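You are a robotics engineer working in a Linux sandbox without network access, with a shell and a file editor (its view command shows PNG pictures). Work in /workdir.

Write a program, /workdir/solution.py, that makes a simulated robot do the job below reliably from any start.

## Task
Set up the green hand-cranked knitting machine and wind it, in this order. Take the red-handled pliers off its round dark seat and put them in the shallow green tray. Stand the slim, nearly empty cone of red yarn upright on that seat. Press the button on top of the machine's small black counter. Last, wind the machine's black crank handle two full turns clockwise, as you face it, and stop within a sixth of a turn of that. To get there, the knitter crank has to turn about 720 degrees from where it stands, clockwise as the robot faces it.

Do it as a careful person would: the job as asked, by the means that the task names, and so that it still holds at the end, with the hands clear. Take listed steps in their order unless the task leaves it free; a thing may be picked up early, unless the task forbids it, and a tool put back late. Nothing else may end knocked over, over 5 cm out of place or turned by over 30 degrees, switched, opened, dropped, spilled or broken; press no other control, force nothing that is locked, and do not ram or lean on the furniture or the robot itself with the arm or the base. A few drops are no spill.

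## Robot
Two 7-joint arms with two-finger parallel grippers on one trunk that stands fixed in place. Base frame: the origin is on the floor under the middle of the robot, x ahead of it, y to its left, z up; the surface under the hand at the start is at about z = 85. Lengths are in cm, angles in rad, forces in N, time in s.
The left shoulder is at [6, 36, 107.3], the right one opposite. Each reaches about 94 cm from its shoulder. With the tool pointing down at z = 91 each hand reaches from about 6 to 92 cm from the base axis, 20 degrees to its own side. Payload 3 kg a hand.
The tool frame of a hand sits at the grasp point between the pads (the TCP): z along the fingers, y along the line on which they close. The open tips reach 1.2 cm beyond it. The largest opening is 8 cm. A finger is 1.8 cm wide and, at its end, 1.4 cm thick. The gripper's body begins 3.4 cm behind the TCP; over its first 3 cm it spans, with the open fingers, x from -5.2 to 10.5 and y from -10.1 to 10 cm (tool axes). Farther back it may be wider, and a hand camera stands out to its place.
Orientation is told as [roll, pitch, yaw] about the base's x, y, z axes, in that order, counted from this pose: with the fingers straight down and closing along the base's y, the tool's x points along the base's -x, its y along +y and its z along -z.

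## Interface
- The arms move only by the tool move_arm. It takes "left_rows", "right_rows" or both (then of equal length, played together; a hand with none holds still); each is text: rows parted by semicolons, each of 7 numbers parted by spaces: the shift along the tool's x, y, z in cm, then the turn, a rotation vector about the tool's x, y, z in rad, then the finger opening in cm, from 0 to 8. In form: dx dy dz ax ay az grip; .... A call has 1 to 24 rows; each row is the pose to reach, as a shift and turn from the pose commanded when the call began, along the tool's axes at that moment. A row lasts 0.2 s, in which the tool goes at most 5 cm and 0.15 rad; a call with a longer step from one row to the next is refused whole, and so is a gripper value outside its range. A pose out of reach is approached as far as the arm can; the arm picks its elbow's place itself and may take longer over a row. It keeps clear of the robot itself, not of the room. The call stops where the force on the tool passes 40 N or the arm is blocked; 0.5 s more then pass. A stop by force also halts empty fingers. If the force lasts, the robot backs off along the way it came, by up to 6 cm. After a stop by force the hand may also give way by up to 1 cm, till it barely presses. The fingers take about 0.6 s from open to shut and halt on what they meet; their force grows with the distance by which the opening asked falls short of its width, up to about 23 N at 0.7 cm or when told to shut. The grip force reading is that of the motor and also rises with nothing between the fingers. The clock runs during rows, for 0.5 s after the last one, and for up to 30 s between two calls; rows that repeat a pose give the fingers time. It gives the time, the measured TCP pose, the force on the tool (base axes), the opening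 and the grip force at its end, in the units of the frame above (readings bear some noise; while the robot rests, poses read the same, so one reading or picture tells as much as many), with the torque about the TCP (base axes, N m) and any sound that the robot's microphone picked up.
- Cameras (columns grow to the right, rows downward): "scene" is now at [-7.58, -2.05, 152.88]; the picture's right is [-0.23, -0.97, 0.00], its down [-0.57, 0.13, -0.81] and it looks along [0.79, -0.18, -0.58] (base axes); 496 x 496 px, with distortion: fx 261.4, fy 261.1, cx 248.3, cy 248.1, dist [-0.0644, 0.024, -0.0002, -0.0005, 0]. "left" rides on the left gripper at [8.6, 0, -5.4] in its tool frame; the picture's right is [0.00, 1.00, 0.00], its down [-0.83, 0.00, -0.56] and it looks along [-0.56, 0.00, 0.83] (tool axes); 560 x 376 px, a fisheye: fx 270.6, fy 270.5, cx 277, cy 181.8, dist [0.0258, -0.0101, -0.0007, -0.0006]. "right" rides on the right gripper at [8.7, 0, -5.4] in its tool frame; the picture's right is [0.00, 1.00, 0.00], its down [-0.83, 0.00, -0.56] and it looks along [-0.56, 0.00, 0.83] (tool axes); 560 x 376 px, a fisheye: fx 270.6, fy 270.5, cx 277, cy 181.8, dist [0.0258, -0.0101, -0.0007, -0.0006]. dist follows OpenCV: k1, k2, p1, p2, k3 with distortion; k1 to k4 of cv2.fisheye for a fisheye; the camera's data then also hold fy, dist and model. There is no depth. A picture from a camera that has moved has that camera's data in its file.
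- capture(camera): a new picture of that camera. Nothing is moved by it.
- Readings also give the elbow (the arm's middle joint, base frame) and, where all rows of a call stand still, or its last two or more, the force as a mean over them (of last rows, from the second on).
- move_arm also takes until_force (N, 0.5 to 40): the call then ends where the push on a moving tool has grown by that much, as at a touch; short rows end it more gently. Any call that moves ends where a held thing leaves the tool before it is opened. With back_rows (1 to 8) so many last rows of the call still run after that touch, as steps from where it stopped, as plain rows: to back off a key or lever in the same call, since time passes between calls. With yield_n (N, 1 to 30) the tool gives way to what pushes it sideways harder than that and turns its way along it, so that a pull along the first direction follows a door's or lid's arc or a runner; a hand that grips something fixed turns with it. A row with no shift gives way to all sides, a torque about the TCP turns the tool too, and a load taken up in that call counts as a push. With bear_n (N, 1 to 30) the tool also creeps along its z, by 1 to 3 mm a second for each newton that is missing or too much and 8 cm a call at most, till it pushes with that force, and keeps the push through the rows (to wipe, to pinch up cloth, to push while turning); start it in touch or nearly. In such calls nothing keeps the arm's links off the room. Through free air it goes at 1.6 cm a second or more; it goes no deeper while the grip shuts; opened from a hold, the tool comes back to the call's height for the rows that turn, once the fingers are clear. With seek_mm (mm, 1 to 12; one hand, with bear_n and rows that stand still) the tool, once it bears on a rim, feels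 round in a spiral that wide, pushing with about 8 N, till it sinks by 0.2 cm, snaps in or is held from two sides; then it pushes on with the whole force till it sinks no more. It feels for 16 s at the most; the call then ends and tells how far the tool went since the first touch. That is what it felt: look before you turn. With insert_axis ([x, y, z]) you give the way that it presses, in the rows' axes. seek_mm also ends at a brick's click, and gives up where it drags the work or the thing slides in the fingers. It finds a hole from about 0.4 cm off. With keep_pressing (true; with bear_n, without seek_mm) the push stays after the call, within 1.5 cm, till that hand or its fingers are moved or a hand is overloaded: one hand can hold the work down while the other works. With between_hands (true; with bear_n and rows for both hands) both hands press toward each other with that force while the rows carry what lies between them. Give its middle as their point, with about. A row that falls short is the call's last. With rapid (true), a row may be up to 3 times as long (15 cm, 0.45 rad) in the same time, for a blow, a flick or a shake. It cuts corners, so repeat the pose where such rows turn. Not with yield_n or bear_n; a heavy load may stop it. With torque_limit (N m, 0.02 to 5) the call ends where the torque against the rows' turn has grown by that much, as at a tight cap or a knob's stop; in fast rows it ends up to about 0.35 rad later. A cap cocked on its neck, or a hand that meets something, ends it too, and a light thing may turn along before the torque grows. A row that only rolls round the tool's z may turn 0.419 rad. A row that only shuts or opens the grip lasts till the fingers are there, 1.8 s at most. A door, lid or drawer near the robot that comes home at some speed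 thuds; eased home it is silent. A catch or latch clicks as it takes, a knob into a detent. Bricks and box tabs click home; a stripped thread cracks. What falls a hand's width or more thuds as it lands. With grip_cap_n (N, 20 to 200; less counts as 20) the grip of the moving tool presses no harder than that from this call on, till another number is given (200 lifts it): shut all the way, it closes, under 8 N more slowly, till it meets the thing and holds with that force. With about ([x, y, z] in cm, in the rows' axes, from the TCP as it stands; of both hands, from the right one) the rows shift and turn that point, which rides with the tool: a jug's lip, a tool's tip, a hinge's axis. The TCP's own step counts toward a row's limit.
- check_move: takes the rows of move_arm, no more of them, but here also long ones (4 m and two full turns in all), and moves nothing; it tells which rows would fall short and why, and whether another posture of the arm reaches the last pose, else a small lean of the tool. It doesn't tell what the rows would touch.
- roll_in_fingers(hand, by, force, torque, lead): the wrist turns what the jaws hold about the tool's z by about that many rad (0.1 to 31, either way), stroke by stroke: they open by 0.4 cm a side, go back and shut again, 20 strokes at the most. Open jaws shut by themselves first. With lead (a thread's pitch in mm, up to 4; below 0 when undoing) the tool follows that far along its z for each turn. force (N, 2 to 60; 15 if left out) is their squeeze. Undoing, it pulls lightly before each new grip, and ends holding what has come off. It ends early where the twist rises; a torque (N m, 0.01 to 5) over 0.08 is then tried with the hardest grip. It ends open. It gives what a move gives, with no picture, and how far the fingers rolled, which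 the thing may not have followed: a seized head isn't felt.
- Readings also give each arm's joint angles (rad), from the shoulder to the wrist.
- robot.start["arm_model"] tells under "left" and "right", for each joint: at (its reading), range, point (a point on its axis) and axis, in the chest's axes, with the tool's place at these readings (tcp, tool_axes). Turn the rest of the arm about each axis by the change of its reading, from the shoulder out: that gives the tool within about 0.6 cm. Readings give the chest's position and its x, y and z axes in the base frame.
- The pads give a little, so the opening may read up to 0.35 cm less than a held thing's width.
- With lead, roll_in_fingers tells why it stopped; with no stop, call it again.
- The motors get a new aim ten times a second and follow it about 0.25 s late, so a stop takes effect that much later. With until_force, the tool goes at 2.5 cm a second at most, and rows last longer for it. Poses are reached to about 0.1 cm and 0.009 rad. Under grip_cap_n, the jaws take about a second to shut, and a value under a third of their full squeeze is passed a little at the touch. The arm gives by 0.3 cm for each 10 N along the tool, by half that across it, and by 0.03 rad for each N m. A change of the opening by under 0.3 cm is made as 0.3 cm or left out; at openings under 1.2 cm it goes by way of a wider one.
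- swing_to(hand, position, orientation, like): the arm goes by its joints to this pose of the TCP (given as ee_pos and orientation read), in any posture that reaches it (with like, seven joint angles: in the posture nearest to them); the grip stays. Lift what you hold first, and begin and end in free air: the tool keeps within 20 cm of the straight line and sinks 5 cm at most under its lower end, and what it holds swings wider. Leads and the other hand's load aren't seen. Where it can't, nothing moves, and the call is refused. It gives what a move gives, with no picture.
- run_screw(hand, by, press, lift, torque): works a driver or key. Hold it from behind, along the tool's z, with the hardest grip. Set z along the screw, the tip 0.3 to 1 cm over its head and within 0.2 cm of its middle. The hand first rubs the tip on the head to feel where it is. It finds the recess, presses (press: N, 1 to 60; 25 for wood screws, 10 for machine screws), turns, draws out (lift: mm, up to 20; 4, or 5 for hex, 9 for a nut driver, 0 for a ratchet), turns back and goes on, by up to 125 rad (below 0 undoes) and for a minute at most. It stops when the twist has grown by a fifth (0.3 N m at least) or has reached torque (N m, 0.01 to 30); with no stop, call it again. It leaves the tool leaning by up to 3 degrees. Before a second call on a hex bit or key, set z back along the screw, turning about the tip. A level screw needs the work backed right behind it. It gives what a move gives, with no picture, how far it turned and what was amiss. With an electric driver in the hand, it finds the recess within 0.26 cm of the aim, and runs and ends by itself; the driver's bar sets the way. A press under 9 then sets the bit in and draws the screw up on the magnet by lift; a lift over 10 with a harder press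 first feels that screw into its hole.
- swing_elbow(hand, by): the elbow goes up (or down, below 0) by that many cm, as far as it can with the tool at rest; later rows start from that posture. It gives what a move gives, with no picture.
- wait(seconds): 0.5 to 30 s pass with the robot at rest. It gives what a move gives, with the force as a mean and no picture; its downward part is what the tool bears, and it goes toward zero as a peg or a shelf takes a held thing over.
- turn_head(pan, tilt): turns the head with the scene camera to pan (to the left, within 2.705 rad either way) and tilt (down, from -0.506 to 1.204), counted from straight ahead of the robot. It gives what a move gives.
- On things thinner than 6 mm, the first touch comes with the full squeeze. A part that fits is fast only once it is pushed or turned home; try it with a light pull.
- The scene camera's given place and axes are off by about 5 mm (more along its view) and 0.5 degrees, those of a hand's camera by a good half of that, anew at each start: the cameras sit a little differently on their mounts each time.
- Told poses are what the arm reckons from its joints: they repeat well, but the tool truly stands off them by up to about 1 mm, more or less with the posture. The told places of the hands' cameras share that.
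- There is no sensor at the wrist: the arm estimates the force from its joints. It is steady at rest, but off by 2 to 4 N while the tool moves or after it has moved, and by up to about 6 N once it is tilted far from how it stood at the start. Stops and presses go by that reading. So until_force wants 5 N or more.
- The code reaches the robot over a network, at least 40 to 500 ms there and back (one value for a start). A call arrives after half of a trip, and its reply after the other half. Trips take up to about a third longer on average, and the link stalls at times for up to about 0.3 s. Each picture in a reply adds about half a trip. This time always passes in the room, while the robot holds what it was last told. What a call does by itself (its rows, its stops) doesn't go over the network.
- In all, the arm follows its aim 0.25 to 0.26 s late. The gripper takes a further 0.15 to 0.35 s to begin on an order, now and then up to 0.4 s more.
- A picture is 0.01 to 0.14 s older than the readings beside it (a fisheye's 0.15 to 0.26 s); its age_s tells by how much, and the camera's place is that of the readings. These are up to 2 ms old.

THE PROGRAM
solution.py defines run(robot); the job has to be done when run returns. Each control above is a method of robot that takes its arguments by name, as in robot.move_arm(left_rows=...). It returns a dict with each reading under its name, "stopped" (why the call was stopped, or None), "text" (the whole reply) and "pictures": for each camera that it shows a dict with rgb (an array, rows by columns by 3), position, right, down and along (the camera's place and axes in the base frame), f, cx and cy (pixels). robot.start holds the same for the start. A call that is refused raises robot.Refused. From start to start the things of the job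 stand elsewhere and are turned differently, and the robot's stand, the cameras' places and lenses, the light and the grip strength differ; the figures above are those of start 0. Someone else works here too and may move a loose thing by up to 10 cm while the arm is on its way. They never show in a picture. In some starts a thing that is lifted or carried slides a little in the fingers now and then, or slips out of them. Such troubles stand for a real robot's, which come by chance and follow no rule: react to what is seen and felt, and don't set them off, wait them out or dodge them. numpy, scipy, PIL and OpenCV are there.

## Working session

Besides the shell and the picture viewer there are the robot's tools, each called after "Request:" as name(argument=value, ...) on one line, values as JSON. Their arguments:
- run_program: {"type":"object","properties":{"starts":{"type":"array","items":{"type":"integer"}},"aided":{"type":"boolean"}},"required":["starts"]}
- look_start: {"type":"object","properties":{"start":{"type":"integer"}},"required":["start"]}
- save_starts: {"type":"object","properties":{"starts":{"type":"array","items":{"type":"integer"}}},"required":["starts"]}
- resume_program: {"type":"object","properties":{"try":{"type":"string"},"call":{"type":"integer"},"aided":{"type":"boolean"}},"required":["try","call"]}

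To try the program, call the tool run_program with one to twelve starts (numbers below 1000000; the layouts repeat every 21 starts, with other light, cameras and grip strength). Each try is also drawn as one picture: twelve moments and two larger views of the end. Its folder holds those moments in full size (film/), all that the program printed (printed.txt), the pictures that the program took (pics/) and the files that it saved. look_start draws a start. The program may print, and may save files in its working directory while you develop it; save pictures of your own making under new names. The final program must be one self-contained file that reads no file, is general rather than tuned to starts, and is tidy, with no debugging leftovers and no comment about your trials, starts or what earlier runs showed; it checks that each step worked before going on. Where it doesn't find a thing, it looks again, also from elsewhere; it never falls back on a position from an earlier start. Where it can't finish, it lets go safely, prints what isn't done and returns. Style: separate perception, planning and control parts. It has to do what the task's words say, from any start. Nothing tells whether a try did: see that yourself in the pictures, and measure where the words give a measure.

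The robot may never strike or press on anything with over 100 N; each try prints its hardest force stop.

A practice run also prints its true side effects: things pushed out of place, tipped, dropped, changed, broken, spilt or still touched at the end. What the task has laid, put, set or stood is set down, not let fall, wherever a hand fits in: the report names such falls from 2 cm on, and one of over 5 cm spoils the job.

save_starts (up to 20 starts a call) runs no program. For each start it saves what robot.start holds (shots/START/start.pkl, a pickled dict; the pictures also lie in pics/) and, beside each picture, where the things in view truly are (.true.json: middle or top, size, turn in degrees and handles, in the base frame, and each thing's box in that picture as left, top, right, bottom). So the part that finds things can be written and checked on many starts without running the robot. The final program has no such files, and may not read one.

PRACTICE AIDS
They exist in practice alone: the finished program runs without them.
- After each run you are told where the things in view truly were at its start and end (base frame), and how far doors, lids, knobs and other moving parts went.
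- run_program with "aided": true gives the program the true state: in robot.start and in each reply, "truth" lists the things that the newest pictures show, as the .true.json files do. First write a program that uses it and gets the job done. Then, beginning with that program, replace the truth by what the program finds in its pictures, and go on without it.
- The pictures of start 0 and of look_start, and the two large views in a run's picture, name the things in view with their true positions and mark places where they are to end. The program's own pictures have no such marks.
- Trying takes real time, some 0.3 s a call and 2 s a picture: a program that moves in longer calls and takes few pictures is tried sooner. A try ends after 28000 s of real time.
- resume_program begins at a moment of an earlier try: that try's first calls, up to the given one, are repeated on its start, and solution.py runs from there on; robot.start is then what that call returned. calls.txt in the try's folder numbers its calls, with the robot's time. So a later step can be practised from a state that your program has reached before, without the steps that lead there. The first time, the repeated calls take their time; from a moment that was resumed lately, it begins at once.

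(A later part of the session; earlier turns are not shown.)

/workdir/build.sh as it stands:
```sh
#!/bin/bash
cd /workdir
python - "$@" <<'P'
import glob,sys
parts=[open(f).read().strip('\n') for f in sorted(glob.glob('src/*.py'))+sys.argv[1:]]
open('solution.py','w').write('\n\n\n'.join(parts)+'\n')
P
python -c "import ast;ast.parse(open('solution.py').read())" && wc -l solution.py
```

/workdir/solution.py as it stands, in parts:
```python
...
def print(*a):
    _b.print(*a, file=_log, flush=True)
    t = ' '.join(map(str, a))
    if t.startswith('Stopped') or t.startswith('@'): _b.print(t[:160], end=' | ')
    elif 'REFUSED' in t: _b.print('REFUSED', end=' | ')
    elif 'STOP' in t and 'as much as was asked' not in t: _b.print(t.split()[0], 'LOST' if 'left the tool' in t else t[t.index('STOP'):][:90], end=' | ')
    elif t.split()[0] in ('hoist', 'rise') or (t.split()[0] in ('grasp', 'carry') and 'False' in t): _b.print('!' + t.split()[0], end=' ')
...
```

```bash
cd /workdir && cat src/a_geometry.py
```

```text
"""Set up the hand-cranked knitting machine and wind it.

Pliers from the seat into the tray, the yarn cone onto the seat, the counter's
button pressed, the crank wound two turns clockwise.

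Parts: geometry and shapes, perception, planning, control, and the job itself.
Lengths are in cm, angles in rad, forces in N; places are in the base frame.
"""
import itertools
from dataclasses import dataclass, replace
from functools import partial

import cv2
import numpy as np
from scipy.spatial.distance import cdist
from scipy.spatial.transform import Rotation

# =============================================================================
# Geometry and shapes
# =============================================================================

X, _, Z = np.eye(3)
HANDS = ("left", "right")
OTHER = {"left": "right", "right": "left"}
FINGERS_DOWN = np.diag([-1.0, 1.0, -1.0])


def unit(v):
    v = np.asarray(v, float)
    return v / np.maximum(np.linalg.norm(v, axis=-1, keepdims=True), 1e-9)


def wrap(angle):
    return (angle + np.pi) % (2 * np.pi) - np.pi


def turn(axis, angle):
    """Rotation matrices about the x, y or z axis (0, 1, 2); angle may be an array."""
    angle = np.asarray(angle, float)
    i, j = (axis + 1) % 3, (axis + 2) % 3
    m = np.zeros(angle.shape + (3, 3))
    m[..., axis, axis] = 1
    m[..., i, i] = m[..., j, j] = np.cos(angle)
    m[..., j, i] = np.sin(angle)
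    m[..., i, j] = -m[..., j, i]
    return m


def rotvec(matrix):
    return Rotation.from_matrix(matrix).as_rotvec()


def rotation(vector):
    return Rotation.from_rotvec(vector).as_matrix()


def axes_from(z, x):
    """The frame with this z axis whose x axis is nearest to x."""
    z = unit(z)
    x = unit(x - z * np.dot(z, x))
    return np.column_stack([x, np.cross(z, x), z])


def bearing(v):
    return np.arctan2(v[1], v[0])


class Pose:
    """A place p and axes R."""

    def __init__(self, p=(0, 0, 0), R=np.eye(3)):
        self.p, self.R = np.array(p, float), R

    @classmethod
    def flat(cls, x, y, z, yaw):
        return cls((x, y, z), turn(2, yaw))

    def __call__(self, points):
        return np.asarray(points, float) @ self.R.T + self.p

    def __mul__(self, other):
        return Pose(self(other.p), self.R @ other.R)

    def local(self, points):
        return (np.asarray(points, float) - self.p) @ self.R

    def inverse(self):
        return Pose(-self.p @ self.R, self.R.T)

    def moved(self, shift):
        return Pose(self.p + shift, self.R)

    def backed(self, distance):
        return self.moved(-distance * self.R[:, 2])

    def distance(self, other):
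        return np.linalg.norm(self.p - other.p)

    def angle(self, other):
        return np.linalg.norm(rotvec(self.R.T @ other.R))

    @property
    def yaw(self):
        return bearing(self.R[:, 0])


def box(low, high):
    return np.array(list(itertools.product(*zip(low, high))), float)


def rings(profile, centre=(0, 0), count=24):
    """Points of a body of revolution about z, from (height, radius) pairs."""
    a = np.linspace(0, 2 * np.pi, count, endpoint=False)
    return np.vstack([np.column_stack([centre[0] + r * np.cos(a), centre[1] + r * np.sin(a),
                                       np.full(count, z)]) for z, r in profile])


def beads(start, end, count, radius):
    """Spheres (x, y, z, radius) along a line."""
    return np.column_stack([np.linspace(start, end, count), np.full(count, radius)])


BENCH_Z = 85.0

# The machine, from the point of the bench under the seat's middle: x to its back, y to its left.
PLATE = ((-14.7, -44.7, 0.0), (15.8, 10.7, 1.5))
SEAT_RADIUS, SEAT_TOP = 8.4, 2.1
COUNTER = ((-14.0, -16.85, 1.5), (-10.0, -10.15, 5.8))
BUTTON = np.array([-12.0, -13.5, 7.1])
HEAD_AXIS = (1.0, -27.0)
HEAD_DRUMS = ((0.0, 20.0, 12.0), (19.0, 24.0, 12.0), (24.0, 36.0, 9.5))  # low, high, radius
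GEARBOX = ((-17.0, -31.5, 13.0), (-6.0, -22.5, 23.5))
MAST = ((14.0, -14.0, 0.0), (14.0, -14.0, 51.0), (0.0, 0.0, 51.0))
CRANK_AXIS = (-27.0, 18.5)  # y, z
CRANK_RADIUS = 7.0
HANDLE_END, HANDLE_ROOT, HANDLE_RADIUS = -23.0, -16.2, 1.05

# What is built in beside it, in the same axes: the yarn winder on its board, and the next workplace.
BOARD = ((-22.7, 33.0, 0.0), (7.0, 80.0, 1.8))
WINDER = ((-20.3, 43.7, 0.0), (-5.7, 57.3, 15.5))
WINDER_CRANK = ((-21.0, 50.5, 8.0), (-28.0, 50.5, 5.0))
NEIGHBOUR_Y = 60.0
FRONT_STRIP_X = -36.0  # before this lie the bench's edge and odds and ends

# The tray, from the middle of its underside, x along its long side.
TRAY_OUTER, TRAY_INNER, TRAY_FLOOR, TRAY_RIM = (10.65, 7.65), (9.5, 6.5), 0.4, 3.5

# The cone, from the middle of its foot: (height, radius).
CONE_YARN = ((0.95, 3.15), (2.4, 3.85), (15.3, 2.58), (16.05, 2.2))
CONE_TUBE = ((16.3, 1.65), (17.4, 1.6))
CONE_FOOT = ((0.0, 3.05), (1.3, 3.35))
CONE_HEIGHT, CONE_BALANCE, CONE_BORE = 17.4, 7.8, 1.35
CONE_TAPER = 0.19  # by which it narrows for each cm upward

# The pliers, from their middle, x toward the jaws. They are two halves on a pin.
PLIERS_HANDLE = ((0.9, 1.48, 0.0, 0.88), (-1.2, 1.83, -0.05, 0.73),  # x, y, z, radius
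                 (-4.5, 2.09, -0.14, 0.66), (-8.05, 2.03, -0.2, 0.64))
PLIERS_HEAD = ((2.2, 1.2), (7.0, 1.2), (8.65, 0.65))  # x, half width
PLIERS_PIN, PLIERS_WIDEST = 4.45, 0.55  # the pin's x, and the angle to which they open
PLIERS_RISE = 0.8  # of their middle over what they lie on


def pliers_half(side, spread):
    """The pose of the half whose handle lies to a side (1 or -1), with the handles spread by an angle."""
    return Pose(PLIERS_PIN * X, turn(2, -side * spread / 2)) * Pose(-PLIERS_PIN * X)


def handle_point(angle, x):
    """A point of the crank handle's axis; the angle runs clockwise from the bottom."""
    return np.array([x, CRANK_AXIS[0] + CRANK_RADIUS * np.sin(angle),
                     CRANK_AXIS[1] - CRANK_RADIUS * np.cos(angle)])


def crank_angle(point):
    """The angle at which the crank's handle is nearest to a point in the machine's axes."""
    return np.arctan2(point[1] - CRANK_AXIS[0], CRANK_AXIS[1] - point[2])


def cone_radius(height):
    return np.interp(height, *zip(*(CONE_YARN + CONE_TUBE)))


def is_level(pliers):
    return pliers.R[2, 2] > 0.999


def upright(cone):
    return cone.R[2, 2] > np.cos(0.45)


def surface_under(points, machine, tray=None):
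    """Height of the seat, plate, board, tray floor or bench at some places."""
    places = machine.local(points)[..., :2]
    on_seat = np.linalg.norm(places, axis=-1) < SEAT_RADIUS
    on_plate, on_board = (((places > low[:2]) & (places < high[:2])).all(-1) for low, high in (PLATE, BOARD))
    in_tray = tray is not None and (np.abs(tray.local(points)[..., :2]) < TRAY_INNER).all(-1)
    return machine.p[2] + np.select([on_seat, on_plate, on_board, in_tray],
                                    [SEAT_TOP, PLATE[1][2], BOARD[1][2], TRAY_FLOOR])


def standing_cone(x, y, machine):
    return Pose((x, y, surface_under((x, y, 0), machine)))


def lying_cone(x, y, yaw, machine):
    """The cone at rest on its side, with its centre of mass over a place and its top toward a bearing."""
    heights = np.linspace(CONE_YARN[1][0], CONE_YARN[2][0], 27)[:, None]
    radii, round_it = cone_radius(heights), np.linspace(-1, 1, 9)
    skin = np.stack(np.broadcast_arrays(heights - CONE_BALANCE, radii * np.sin(round_it), 0.0), -1)
    needs = (surface_under(Pose.flat(x, y, 0, yaw)(skin), machine) + radii * np.cos(round_it)).max(1)
    slopes = np.linspace(-0.4, 0.4, 81)
    levels = (needs[:, None] - slopes * (heights - CONE_BALANCE)).max(0)
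    tilt = np.pi / 2 - np.arctan(slopes[levels.argmin()])
    return Pose((x, y, levels.min()), turn(2, yaw) @ turn(1, tilt)) * Pose(-CONE_BALANCE * Z)


def propped_cone(x, y, yaw, tilt, machine):
    """The cone on the edge of its foot, tilted toward a bearing, with its centre of mass over a place."""
    cone = Pose((x, y, 0), turn(2, yaw) @ turn(1, tilt)) * Pose(-CONE_BALANCE * Z)
    if upright(cone):
        cone = cone * Pose(R=turn(2, -yaw))
    skin = cone(rings(CONE_FOOT + CONE_YARN))
    return cone.moved((surface_under(skin, machine) - skin[:, 2]).max() * Z)
```

```bash
cd /workdir && cat src/b_percept.py
```

```text
# =============================================================================
# Perception: colour classes, and shape models fitted to their silhouettes
# =============================================================================

def ramp(value, no, yes):
    return np.clip((value - no) / (yes - no), 0, 1)


def likeness(rgb, colour):
    """How much each pixel looks like a colour class, from 0 to 1."""
    r, g, b = np.moveaxis(rgb.astype(np.float32) + 4, -1, 0)
    high, low = np.maximum(np.maximum(r, g), b), np.minimum(np.minimum(r, g), b)
    if colour == "enamel":
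        terms = ramp(r / g, 0.92, 0.76), ramp(b / g, 1.02, 0.92), ramp(b / g, 0.45, 0.58), ramp(g, 35, 60)
    elif colour == "tray":
        terms = ramp(r / g, 0.75, 0.5), ramp(b / g, 0.72, 0.6), ramp(g, 25, 45)
    elif colour == "yarn":
        terms = ramp(g / r, 0.5, 0.2), ramp(b / r, 0.5, 0.3), ramp(r, 35, 60)
    elif colour == "red":
        terms = ramp(g / r, 0.72, 0.48), ramp((g - b) / r, 0.22, 0.13), ramp(r, 35, 60)
    elif colour == "grip":
        terms = likeness(rgb, "red"), ramp(g / r, 0.1, 0.17)
    elif colour == "steel":
        terms = ramp(low / high, 0.74, 0.86), 0.45 + 0.55 * ramp(high, 85, 135)
    elif colour == "seat":
        terms = (ramp(low / high, 0.72, 0.86),)
    elif colour == "grey":
        terms = (ramp(low / high - high / 770, 0.56, 0.66),)
    elif colour == "black":
        terms = ramp(high, 105, 65), ramp(high - low, 36, 20)
    else:
        raise ValueError(colour)
    return np.minimum.reduce(terms)


class View:
    """A picture with its camera; for a hand's camera also the tool's pose and opening."""

    def __init__(self, picture, tool=None, gap=8.0):
        self.rgb, self.tool, self.gap = np.ascontiguousarray(picture["rgb"]), tool, gap
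        self.camera = Pose(picture["position"],
                           axes_from(np.array(picture["along"]), np.array(picture["right"])))
        self.focal = np.array([picture["f"], picture.get("fy", picture["f"])])
        self.centre = np.array([picture["cx"], picture["cy"]])
        self.dist = np.array(picture["dist"], float)
        self.fisheye = picture["model"] == "fisheye"

    def pixels(self, points):
        """Where points show in the picture, and whether they can be seen there."""
        x, y, z = np.moveaxis(self.camera.local(points), -1, 0)
        off_axis = np.arctan2(np.hypot(x, y), z)
        if self.fisheye:
            scale = np.polyval([*self.dist[3::-1], 1], off_axis ** 2) * off_axis / (np.hypot(x, y) + 1e-9)
            u, v = x * scale, y * scale
        else:
            k1, k2, p1, p2, k3 = self.dist
            x, y = x / np.maximum(z, 1e-3), y / np.maximum(z, 1e-3)
            r2 = np.minimum(x * x + y * y, 9)
            scale = 1 + r2 * (k1 + r2 * (k2 + r2 * k3))
            u = x * scale + 2 * p1 * x * y + p2 * (r2 + 2 * x * x)
            v = y * scale + 2 * p2 * x * y + p1 * (r2 + 2 * y * y)
        uv = np.stack([u, v], -1) * self.focal + self.centre
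        seen = (off_axis < 1.0) & (uv > 1).all(-1) & (uv < np.array(self.rgb.shape[1::-1]) - 2).all(-1)
        if self.tool is not None:
            seen &= ~self._behind_hand(points)
        return uv, seen

    def shows(self, points):
        """Whether most of some points can be seen."""
        return self.pixels(points)[1].mean() > 0.6

    def _behind_hand(self, points):
        """Whether the own fingers or gripper body cover the way to these points."""
        eye = self.tool.local(self.camera.p)
        ray = self.tool.local(points) - eye
        covered = np.zeros(ray.shape[:-1], bool)
        for face in (2.3, 1.1, 0.0, -1.1):
            reach = (face - eye[0]) / np.minimum(ray[..., 0], -1e-6)
            y, z = np.abs(eye[1] + reach * ray[..., 1]), eye[2] + reach * ray[..., 2]
            covered |= (z < -3.1) & (y < 11)
            if face < 2:
                out = y - self.gap / 2
                covered |= (z < 1.5) & (out > -0.3) & (out < 1.5 + 0.5 * np.maximum(-z, 0))
        return covered

    def sample(self, points):
        """The picture's colours at a grid of points, and which of them are seen."""
        uv, seen = self.pixels(points)
        uv = np.clip(uv, -10, 5000).astype(np.float32)
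        return cv2.remap(self.rgb, uv[..., 0], uv[..., 1], cv2.INTER_LINEAR), seen

    def blobs(self, colour, height, least, join=0.0, hidden=()):
        """Patches of a colour as they would lie at a height, largest first, each as its points."""
        cell = 0.5
        xs, ys = np.meshgrid(np.arange(15, 125, cell), np.arange(-95, 105, cell), indexing="ij")
        grid = np.stack([xs, ys, np.full_like(xs, height)], -1)
        rgb, seen = self.sample(grid)
        mask = ((likeness(rgb, colour) > 0.5) & seen).astype(np.uint8)
        for solid in hidden:
            rays = solid - self.camera.p
            shade = self.camera.p + rays * (height - self.camera.p[2]) / np.minimum(rays[:, 2:], -0.5)
            corners = ((shade[:, 1::-1] - grid[0, 0, 1::-1]) / cell).astype(np.int32)
            cv2.fillConvexPoly(mask, cv2.convexHull(corners), 0)
        if join:
            lumps = cv2.dilate(mask, np.ones((int(join / cell),) * 2, np.uint8))
        else:
            lumps = mask = cv2.morphologyEx(mask, cv2.MORPH_OPEN, np.ones((5, 5), np.uint8))
        count, labels = cv2.connectedComponents(lumps)
        patches = [grid[(labels == i) & (mask > 0)] for i in range(1, count)]
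        return sorted((p for p in patches if len(p) * cell ** 2 >= least), key=len, reverse=True)


class Window:
    """The surroundings of a point, redrawn as a distortion-free picture to paint models into.

    Nothing is known of what lies behind the hidden solids, or behind pixels of the covering colours.
    """

    def __init__(self, view, middle, radius, size=220, hidden=(), covering=()):
        way = middle - view.camera.p
        self.camera = Pose(view.camera.p, axes_from(way, view.camera.R[:, 0]))
        half_angle = np.arcsin(min(radius / np.linalg.norm(way), 0.85))
        self.size, self.focal = size, size / 2 / np.tan(half_angle)
        u, v = (np.indices((size, size))[::-1] - size / 2) / self.focal
        self.rgb, self.seen = view.sample(self.camera(np.stack([u, v, np.ones_like(u)], -1)))
        self.seen &= self.paint([(solid, None) for solid in hidden])[0] == 0
        for colour in covering:
            cover = (likeness(self.rgb, colour) > 0.5).astype(np.uint8)
            cover = cv2.morphologyEx(cover, cv2.MORPH_OPEN, np.ones((3, 3)))
            self.seen &= cv2.dilate(cover, np.ones((3, 3))) == 0
        self._votes = {}

    def paint(self, parts):
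        """An image of colour numbers, from 1, and those colours; later parts cover earlier ones."""
        image, colours = np.zeros((self.size, self.size), np.uint8), list(dict.fromkeys(c for _, c in parts))
        for points, colour in parts:
            local = self.camera.local(points)
            uv = local[:, :2] / np.maximum(local[:, 2:], 1.0) * self.focal + self.size / 2
            hull = cv2.convexHull(np.round(uv * 16).astype(np.int32))
            cv2.fillConvexPoly(image, hull, colours.index(colour) + 1, shift=4)
        return image, colours

    def votes(self, colour):
        """Per pixel: 1 for this colour, -1 against it, 0 where nothing is known."""
        if colour not in self._votes:
            votes = np.zeros(self.seen.shape) if colour is None else 2 * likeness(self.rgb, colour) - 1
            self._votes[colour] = (votes * self.seen).astype(np.float32)
        return self._votes[colour]

    def score(self, parts):
        image, colours = self.paint(parts)
        return sum(self.votes(colour)[image == number].sum() for number, colour in enumerate(colours, 1))

    def agreement(self, parts, colour):
        """Overlap over union of model and picture for one colour, and the share of the model seen."""
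        image, colours = self.paint(parts)
        model, shown = image == colours.index(colour) + 1, self.votes(colour) > 0
        near = cv2.dilate(model.astype(np.uint8), np.ones((self.size // 8,) * 2, np.uint8)) > 0
        union = ((model & self.seen) | (shown & near)).sum()
        return (model & shown).sum() / max(union, 1), (model & self.seen).sum() / max(model.sum(), 1)


def climb(score, start, steps, halvings=5):
    """Pattern search for the values that maximise a score."""
    best, steps = np.array(start, float), np.array(steps, float)
    top = score(best)
    for _ in range(halvings):
        for _ in range(12):
            before = best
            for move in np.vstack([np.diag(steps), -np.diag(steps)]):
                if move.any() and (value := score(best + move)) > top:
                    best, top = best + move, value
            if best is before:
                break
            if (value := score(2 * best - before)) > top:
                best, top = 2 * best - before, value
        steps = steps / 2
    return best, top


def placed(pose, parts):
    return [(pose(points), colour) for points, colour in parts]


def maximise(score, guesses, steps, tries=4):
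    """The values that score highest, searched from the best of some guesses."""
    guesses = sorted(guesses, key=score, reverse=True)[:tries]
    rough = max((climb(score, guess, steps, 2) for guess in guesses), key=lambda found: found[1])
    return climb(score, rough[0], np.array(steps) / 2)[0]


def fit(window, parts, pose_of, guesses, steps, tries=4):
    """The pose at which a rigid model best matches a window."""
    return pose_of(*maximise(lambda values: window.score(placed(pose_of(*values), parts)), guesses, steps, tries))


def convincing(window, pose, parts, colour, overlap, share=0.35):
    found, seen = window.agreement(placed(pose, parts), colour)
    return found > overlap and seen > share


def pliers_half_parts(side):
    ball = rings([(-0.9, 0.45), (-0.5, 0.87), (0, 1), (0.5, 0.87), (0.9, 0.45)], count=8)
    knots = [ball * r + (x, side * y, z) for x, y, z, r in PLIERS_HANDLE]
    jaw_top = np.array([(x, -side * y, 0.4) for x, w in PLIERS_HEAD for y in (0, w)])
    return [(jaw_top, "steel")] + [(np.vstack(pair), "red") for pair in zip(knots, knots[1:])]


def possible(spread):
    return min(abs(spread), PLIERS_WIDEST)


def pliers_parts(spread):
    return [part for side, parts in PLIERS_HALVES.items() for part in placed(pliers_half(side, spread), parts)]


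COUNTER_PARTS = [(box(*COUNTER), "black")]
MACHINE_PARTS = [(box(*PLATE), "enamel"),
                 (rings([(PLATE[1][2], SEAT_RADIUS), (SEAT_TOP, SEAT_RADIUS)]), "seat"), *COUNTER_PARTS]
TRAY_PARTS = [(np.vstack([box((*-np.array(TRAY_OUTER), TRAY_RIM - 0.6), (*TRAY_OUTER, TRAY_RIM)),
                          box((*(-0.5 - np.array(TRAY_INNER)), 0), (*(0.5 + np.array(TRAY_INNER)), 0))]), "tray")]
CONE_PARTS = [(rings(CONE_YARN), "yarn"), (rings(CONE_TUBE), None), (rings(CONE_FOOT), None)]
PLIERS_HALVES = {side: pliers_half_parts(side) for side in (1, -1)}


def cone_cover(cone):
    """What the cone hides, with a margin; nothing if its place is unknown."""
    return [] if cone is None else [cone(rings([(-0.5, 4.8), (CONE_HEIGHT + 0.7, 3.2)]))]


def pliers_cover(pliers):
    if pliers is None:
        return []
    return [pliers(box((2.5, -1.7, -0.7), (9.2, 1.7, 0.7))), pliers(box((-9.4, -3.2, -1.0), (2.5, 3.2, 1.0)))]


def head_cover(machine):
    """What the machine's head, legs and crank hide."""
    sweep = [handle_point(a, x) for a in np.arange(0, 6.3, 0.5) for x in (HANDLE_END - 1, HANDLE_ROOT)]
    return [machine(rings([(1.6, 11.5), (24, 13), (36, 9)], HEAD_AXIS)), machine(np.array(sweep))]


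def find_machine(view):
    """The machine's pose from a picture that shows most of its base plate, or None."""
    for patch in view.blobs("enamel", BENCH_Z + PLATE[1][2], 300, join=3)[:2]:
        middle = np.median(patch, axis=0)
        window = Window(view, middle, 55, size=130)
        guesses = [(middle[0] + dx, middle[1] + dy, yaw)
                   for dx in range(-24, 9, 4) for dy in range(4, 33, 4) for yaw in (-0.4, -0.2, 0, 0.2, 0.4)]
        rough = fit(window, MACHINE_PARTS, lambda x, y, yaw: Pose.flat(x, y, BENCH_Z, yaw), guesses, (2, 2, 0.06))
        if machine := refine_machine(view, rough):
            return machine
    return None


def refine_machine(view, guess, hidden=()):
    """The machine's pose near a guess, from its plate, seat and counter, or None."""
    window = Window(view, guess((0, -14, 2)), 34, size=340, hidden=[*head_cover(guess), *hidden])
    machine = fit(window, MACHINE_PARTS, lambda x, y, yaw: Pose.flat(x, y, guess.p[2], yaw),
                  [(*guess.p[:2], guess.yaw)], (0.8, 0.8, 0.02))
    return machine if convincing(window, machine, MACHINE_PARTS, "enamel", 0.65, 0.15) else None


def find_button(view, machine):
    """The top of the button, from the counter's outline, or None."""
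    window = Window(view, machine(BUTTON - 2 * Z), 8)
    pose = fit(window, COUNTER_PARTS, lambda x, y: machine.moved((x, y, 0)), [(0, 0)], (0.4, 0.4))
    good = convincing(window, pose, COUNTER_PARTS, "black", 0.6, 0.7) and pose.distance(machine) < 1.5
    return pose(BUTTON) if good else None


def find_crank(view, machine):
    """The crank's angle, clockwise from the bottom, or None."""
    rod = rings([(HANDLE_END, HANDLE_RADIUS), (HANDLE_ROOT, 0.9 * HANDLE_RADIUS)])[:, ::-1]
    window = Window(view, machine(((HANDLE_END + HANDLE_ROOT) / 2, *CRANK_AXIS)), 11,
                    hidden=[machine(box(np.array(COUNTER[0]) - 0.5, np.array(COUNTER[1]) + (0.5, 0.5, 1.3)))])

    def pose_of(angle):
        return machine * Pose(handle_point(angle, 0))

    handle = fit(window, [(rod, "black")], pose_of, np.arange(0, 6.28, 0.07)[:, None], (0.04,))
    return crank_angle(machine.local(handle.p)) if convincing(window, handle, [(rod, "black")], "black", 0.45) else None


def find_tray(view, guess=None):
    """The tray's pose, or None; with a guess, only near that. Things may cover much of it."""
    if guess is not None:
        searches = [(guess.p + TRAY_RIM * Z, [(*guess.p[:2], guess.yaw)])]
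    else:
        middles = [np.median(patch, axis=0) for patch in view.blobs("tray", BENCH_Z + TRAY_RIM, 40, join=6)[:3]]
        searches = [(m, list(itertools.product(m[0] + np.arange(-6, 7, 3), m[1] + np.arange(-6, 7, 3),
                                               np.arange(0, 3.1, 0.26)))) for m in middles]
    for middle, guesses in searches:
        window = Window(view, middle, 19, size=300, covering=("red", "grey", "black"))
        tray = fit(window, TRAY_PARTS, lambda x, y, yaw: Pose.flat(x, y, BENCH_Z, yaw), guesses, (1.5, 1.5, 0.1), 16)
        if convincing(window, tray, TRAY_PARTS, "tray", 0.86, 0.25):
            return tray
    return None


@dataclass
class Sighting:
    """The pliers' pose and spread as fitted to a window."""
    window: Window
    pose: Pose
    spread: float

    def score(self):
        return self.window.score(placed(self.pose, pliers_parts(self.spread)))

    def convinces(self, overlap):
        return convincing(self.window, self.pose, pliers_parts(self.spread), "red", overlap, 0.5)

    def agrees(self, other):
        return self.pose.distance(other.pose) < 4 and abs(wrap(self.pose.yaw - other.pose.yaw)) < 0.5

    def parallax(self, other):
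        return np.linalg.norm(unit(self.window.camera.p - self.pose.p) - unit(other.window.camera.p - self.pose.p))


def find_pliers(view, machine, tray=None, cone=None, guess=None):
    """A sighting of the pliers, or None. They are looked for near a guess first.

    They are taken to lie level or, failing that and by the tray, to lean on its wall.
    """
    hidden = cone_cover(cone)
    if guess is not None:
        window = Window(view, guess(-X), 12, size=320, hidden=hidden)
        found = fit_lying_pliers(window, machine, tray, guess(-3.5 * X), [guess.yaw])
        if found.pose.distance(guess) < 1.5 and found.convinces(0.6):
            return found
    for patch in view.blobs("grip", machine.p[2] + 2, 4, join=4, hidden=hidden)[:6]:
        if np.ptp(patch, axis=0).max() > 24:
            continue
        height = surface_under(patch.mean(0), machine, tray) + PLIERS_RISE
        ray = patch.mean(0) - view.camera.p
        middle = view.camera.p + ray * (height - view.camera.p[2]) / ray[2]
        window = Window(view, middle, 15, size=320, hidden=hidden)
        fit_rolled = partial(fit_lying_pliers, window, machine, tray, middle, np.arange(0, 6.28, 0.2))
        found = fit_rolled(0.0)
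        if tray is not None and np.linalg.norm(middle - tray.p) < 20 and not found.convinces(0.55):
            leaning = max(map(fit_rolled, (-1.2, -0.7, 0.7, 1.2)), key=Sighting.score)
            if leaning.convinces(0.55):
                return leaning
        if found.convinces(0.4):
            return found
    return None


def track_pliers(view, pose, spread, cone=None):
    """A sighting of pliers that lie nearly as they were seen before, or None."""
    found = shift_pliers(Window(view, pose(-X), 12, size=320, hidden=cone_cover(cone)), pose, [(0, 0, 0, spread)])
    return found if found.pose.distance(pose) < 1.5 and found.convinces(0.55) else None


def shift_pliers(window, pose, guesses):
    """Fit the pliers at a given height and lean. A guess is a shift in x and y, a turn and the spread."""
    def pose_of(x, y, yaw):
        return Pose(pose(-3.5 * X) + (x, y, 0), turn(2, yaw) @ pose.R) * Pose(3.5 * X)

    def score(values):
        return window.score(placed(pose_of(*values[:3]), pliers_parts(possible(values[3]))))

    *values, spread = maximise(score, guesses, (0.8, 0.8, 0.1, 0.08), 6)
    return Sighting(window, pose_of(*values), possible(spread))


def fit_lying_pliers(window, machine, tray, handles, yaws, roll=0.0):
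    """Pliers that lie on the bench, plate, seat or tray, with their handles' middle near a point."""
    def laid(pose, support):
        height = surface_under(support, machine, tray) + PLIERS_RISE + 1.6 * abs(np.sin(roll))
        return pose.moved((height - pose.p[2]) * Z)

    rough = shift_pliers(window, laid(Pose(handles + 3.5 * X, turn(0, roll)), handles),
                         [(0, 0, yaw, spread) for yaw in yaws for spread in (0, 0.2, 0.4)])
    return shift_pliers(window, laid(rough.pose, rough.pose(X)), [(0, 0, 0, rough.spread)])


def surely_level(view, sighting, machine, tray):
    """Whether pliers lie where nothing can prop them up: well on the machine's plate, or well in the tray."""
    if not (is_level(sighting.pose) and sighting.convinces(0.66)):
        return False
    outline = sighting.pose(np.vstack([points for points, _ in pliers_parts(sighting.spread)]))
    if all(surface_under(sighting.pose(x * X), machine) > machine.p[2] for x in (-2, 4)):
        return not (np.abs(machine.local(outline) - BUTTON)[:, :2] < (3, 4.5)).all(1).any()
    return sighting.pose.distance(tray) < TRAY_INNER[1] and within_tray(view, outline, tray)


def within_tray(view, points, guess):
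    """Whether points lie over the floor of the tray as this picture shows it, and show clear of its rim."""
    tray = find_tray(view, guess)
    if tray is None:
        return False
    eye, points = tray.local(view.camera.p), tray.local(points)
    at_rim = eye + (points - eye) * (TRAY_RIM - eye[2]) / (points[:, 2:] - eye[2])
    return (np.maximum(np.abs(at_rim), np.abs(points) - 0.3)[:, :2] < TRAY_INNER).all()


def fit_leaning_pliers(sightings, machine, tray):
    """From sightings made from different places, the pliers as they truly lie, level or propped up."""
    first, windows = sightings[0], [sighting.window for sighting in sightings]
    handles = Pose(first.pose(-3.5 * X), turn(2, first.pose.yaw))

    def pose_of(values):
        return handles * Pose(values[:3], rotation(values[3:6])) * Pose(3.5 * X)

    def score(values):
        pose = pose_of(values)
        parts = placed(pose, pliers_parts(possible(values[6])))
        ends = pose([(-8, -2, 0), (-8, 2, 0), (0, 0, 0), (8, 0, 0)])
        sunk = np.maximum(surface_under(ends, machine, tray) + 0.1 - ends[:, 2], 0).sum()
        return sum(window.score(parts) for window in windows) - 1000 * sunk

    rising = unit(handles.local(first.window.camera.p))
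    guesses = [(*rise * rising, roll, pitch, 0, first.spread) for rise in (0, 1.2, 2.4, 3.6)
               for roll in (0, -0.4, 0.4, -0.9, 0.9) for pitch in (0, -0.25, 0.25)]
    values = maximise(score, guesses, (0.6, 0.6, 0.6, 0.15, 0.08, 0.06, 0.06), 8)
    if is_level(first.pose) and values[2] < 0.9 and abs(values[3]) < 0.22 and abs(values[4]) < 0.08:
        return first
    return Sighting(first.window, pose_of(values), possible(values[6]))


def cone_parts(window, cone):
    """The yarn, and over it the bare end of the tube that faces the camera."""
    yarn, top, foot = CONE_PARTS
    eye = cone.local(window.camera.p)[2]
    return [yarn, top] if eye > CONE_TUBE[0][0] else [yarn, foot] if eye < CONE_YARN[0][0] else [yarn]


def cone_score(window, cone):
    return window.score(placed(cone, cone_parts(window, cone)))


def fit_cone(window, pose_of, guesses, steps):
    return pose_of(*maximise(lambda values: cone_score(window, pose_of(*values)), guesses, steps))


def convincing_cone(window, cone, overlap, share):
    return convincing(window, cone, cone_parts(window, cone), "yarn", overlap, share)


def fit_resting_cone(window, machine, places):
    """The cone as it stands, lies or leans near some places; the plainer poses go first where the match is close."""
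    def tipped(x, y, ahead, aside):
        return propped_cone(x, y, np.arctan2(aside, ahead), min(np.hypot(ahead, aside), 1.35), machine)

    places, yaws = [place[:2] for place in places], np.arange(0, 6.28, 0.3)
    found = []
    for handicap, pose_of, guesses, steps in (
            (1.04, partial(standing_cone, machine=machine), places, (1.2, 1.2)),
            (1.03, partial(lying_cone, machine=machine), [(*p, yaw) for p in places for yaw in yaws], (1.2, 1.2, 0.12)),
            (1.01, tipped, [(*p, 0, 0) for p in places], (1.0, 1.0, 0.1, 0.1)),
            (1.0, tipped, [(*p, tilt * np.cos(yaw), tilt * np.sin(yaw))
                           for p in places for yaw in yaws for tilt in (0.7, 1.1)], (1.2, 1.2, 0.12, 0.12))):
        cone = fit_cone(window, pose_of, guesses, steps)
        if convincing_cone(window, cone, 0.93, 0.3):
            return cone
        found.append((handicap * cone_score(window, cone), cone))
    return max(found, key=lambda option: option[0])[1]


def find_cone(view, machine, guess=None):
    """The pose of the cone, standing or fallen, or None. It is looked for near a guess first."""
    if guess is not None and view.shows(guess(rings(CONE_YARN))):
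        middle = guess(CONE_BALANCE * Z)
        window = Window(view, middle, 14)
        cone = fit_resting_cone(window, machine, [middle])
        if cone.distance(guess) < 3 and convincing_cone(window, cone, 0.82, 0.3):
            return cone
    for patch in view.blobs("yarn", machine.p[2] + 5, 30)[:4]:
        ray = np.median(patch, axis=0) - view.camera.p
        spots = [view.camera.p + ray * (z - view.camera.p[2]) / ray[2] for z in machine.p[2] + np.array([4, 6, 9, 12])]
        if machine.local(spots[2])[1] > NEIGHBOUR_Y:
            continue
        window = Window(view, spots[2], 17)
        cone = fit_resting_cone(window, machine, spots)
        if convincing_cone(window, cone, 0.75, 0.5 if upright(cone) else 0.75):
            return cone
    return None


def find_held_cone(view, guess):
    """The pose of the cone between the fingers, where it may have slid or tipped from a guess, or None.

    It is told from the outline of the tube's dark bore within its light rim.
    """
    top, across = guess * Pose(CONE_HEIGHT * Z), view.tool.R[:, 1]
    if top.local(view.camera.p)[2] < 1 or not view.shows(top.p[None]):
        return None
    sight = axes_from(top.p - view.camera.p, across)

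    def top_of(x, y, z, tip):
        return Pose(top.p + sight @ (x, y, z), rotation(tip * across) @ top.R)

    def contrast(values, offsets=(0.04, 0.08, 0.13)):
        circles = rings([(0, CONE_BORE + side * offset) for side in (-1, 1) for offset in offsets], count=40)
        bore, rim = view.sample(top_of(*values)(circles).reshape(2, -1, 3))[0].sum(-1) + 10.0
        return np.clip(np.log(rim / bore), -0.3, 1.0).mean()

    lever, axis = top.distance(view.tool), top.R[:, 2]
    guesses = [(*(ahead * np.cross(across, axis) + aside * across + (length - lever) * axis) @ sight,
                np.arctan2(ahead, length))
               for ahead in np.arange(-2.5, 2.6, 0.25) for aside in (-0.3, 0, 0.3) for length in np.arange(1, 7, 0.25)]
    guesses = sorted(guesses, key=partial(contrast, offsets=(0.2,)))[-12:]
    values = maximise(contrast, guesses, (0.12, 0.12, 0.4, 0.08), 12)
    return top_of(*values) * Pose(-CONE_HEIGHT * Z) if contrast(values) > 0.3 else None
```

```bash
cd /workdir && ./build.sh && awk 'length>120' solution.py | wc -l; grep -n -i "truth\|open(\|debug\|print(\|trial\|start 0\|earlier run" solution.py; python -m pyflakes solution.py 2>&1 | head; python - <<'P'
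import ast,re,collections
s=open('solution.py').read()
t=ast.parse(s)
names=set()
for n in ast.walk(t):
    if isinstance(n,(ast.FunctionDef,ast.ClassDef)): names.add(n.name)
    if isinstance(n,ast.Name) and isinstance(n.ctx,ast.Store): names.add(n.id)
    if isinstance(n,ast.Attribute) and isinstance(n.ctx,ast.Store): names.add(n.attr)
    if isinstance(n,ast.alias): names.add(n.asname or n.name)
c=collections.Counter(re.findall(r'\w+',s))
print([n for n in names if c[n]<2])
P
```

```text
2199 solution.py
0
2196:            print(f"Stopped: {reason}. Not done: " + "; ".join(name for name, _ in steps[number:]) + ".")
python3.13: No module named pyflakes
['run', '__call__', '__mul__']
```

```bash
cd /workdir && cp solution.py old/solution_054.py && md5sum solution.py
```

```text
02efcf8d3fca8a9383ecb35e20613f2c  solution.py
```

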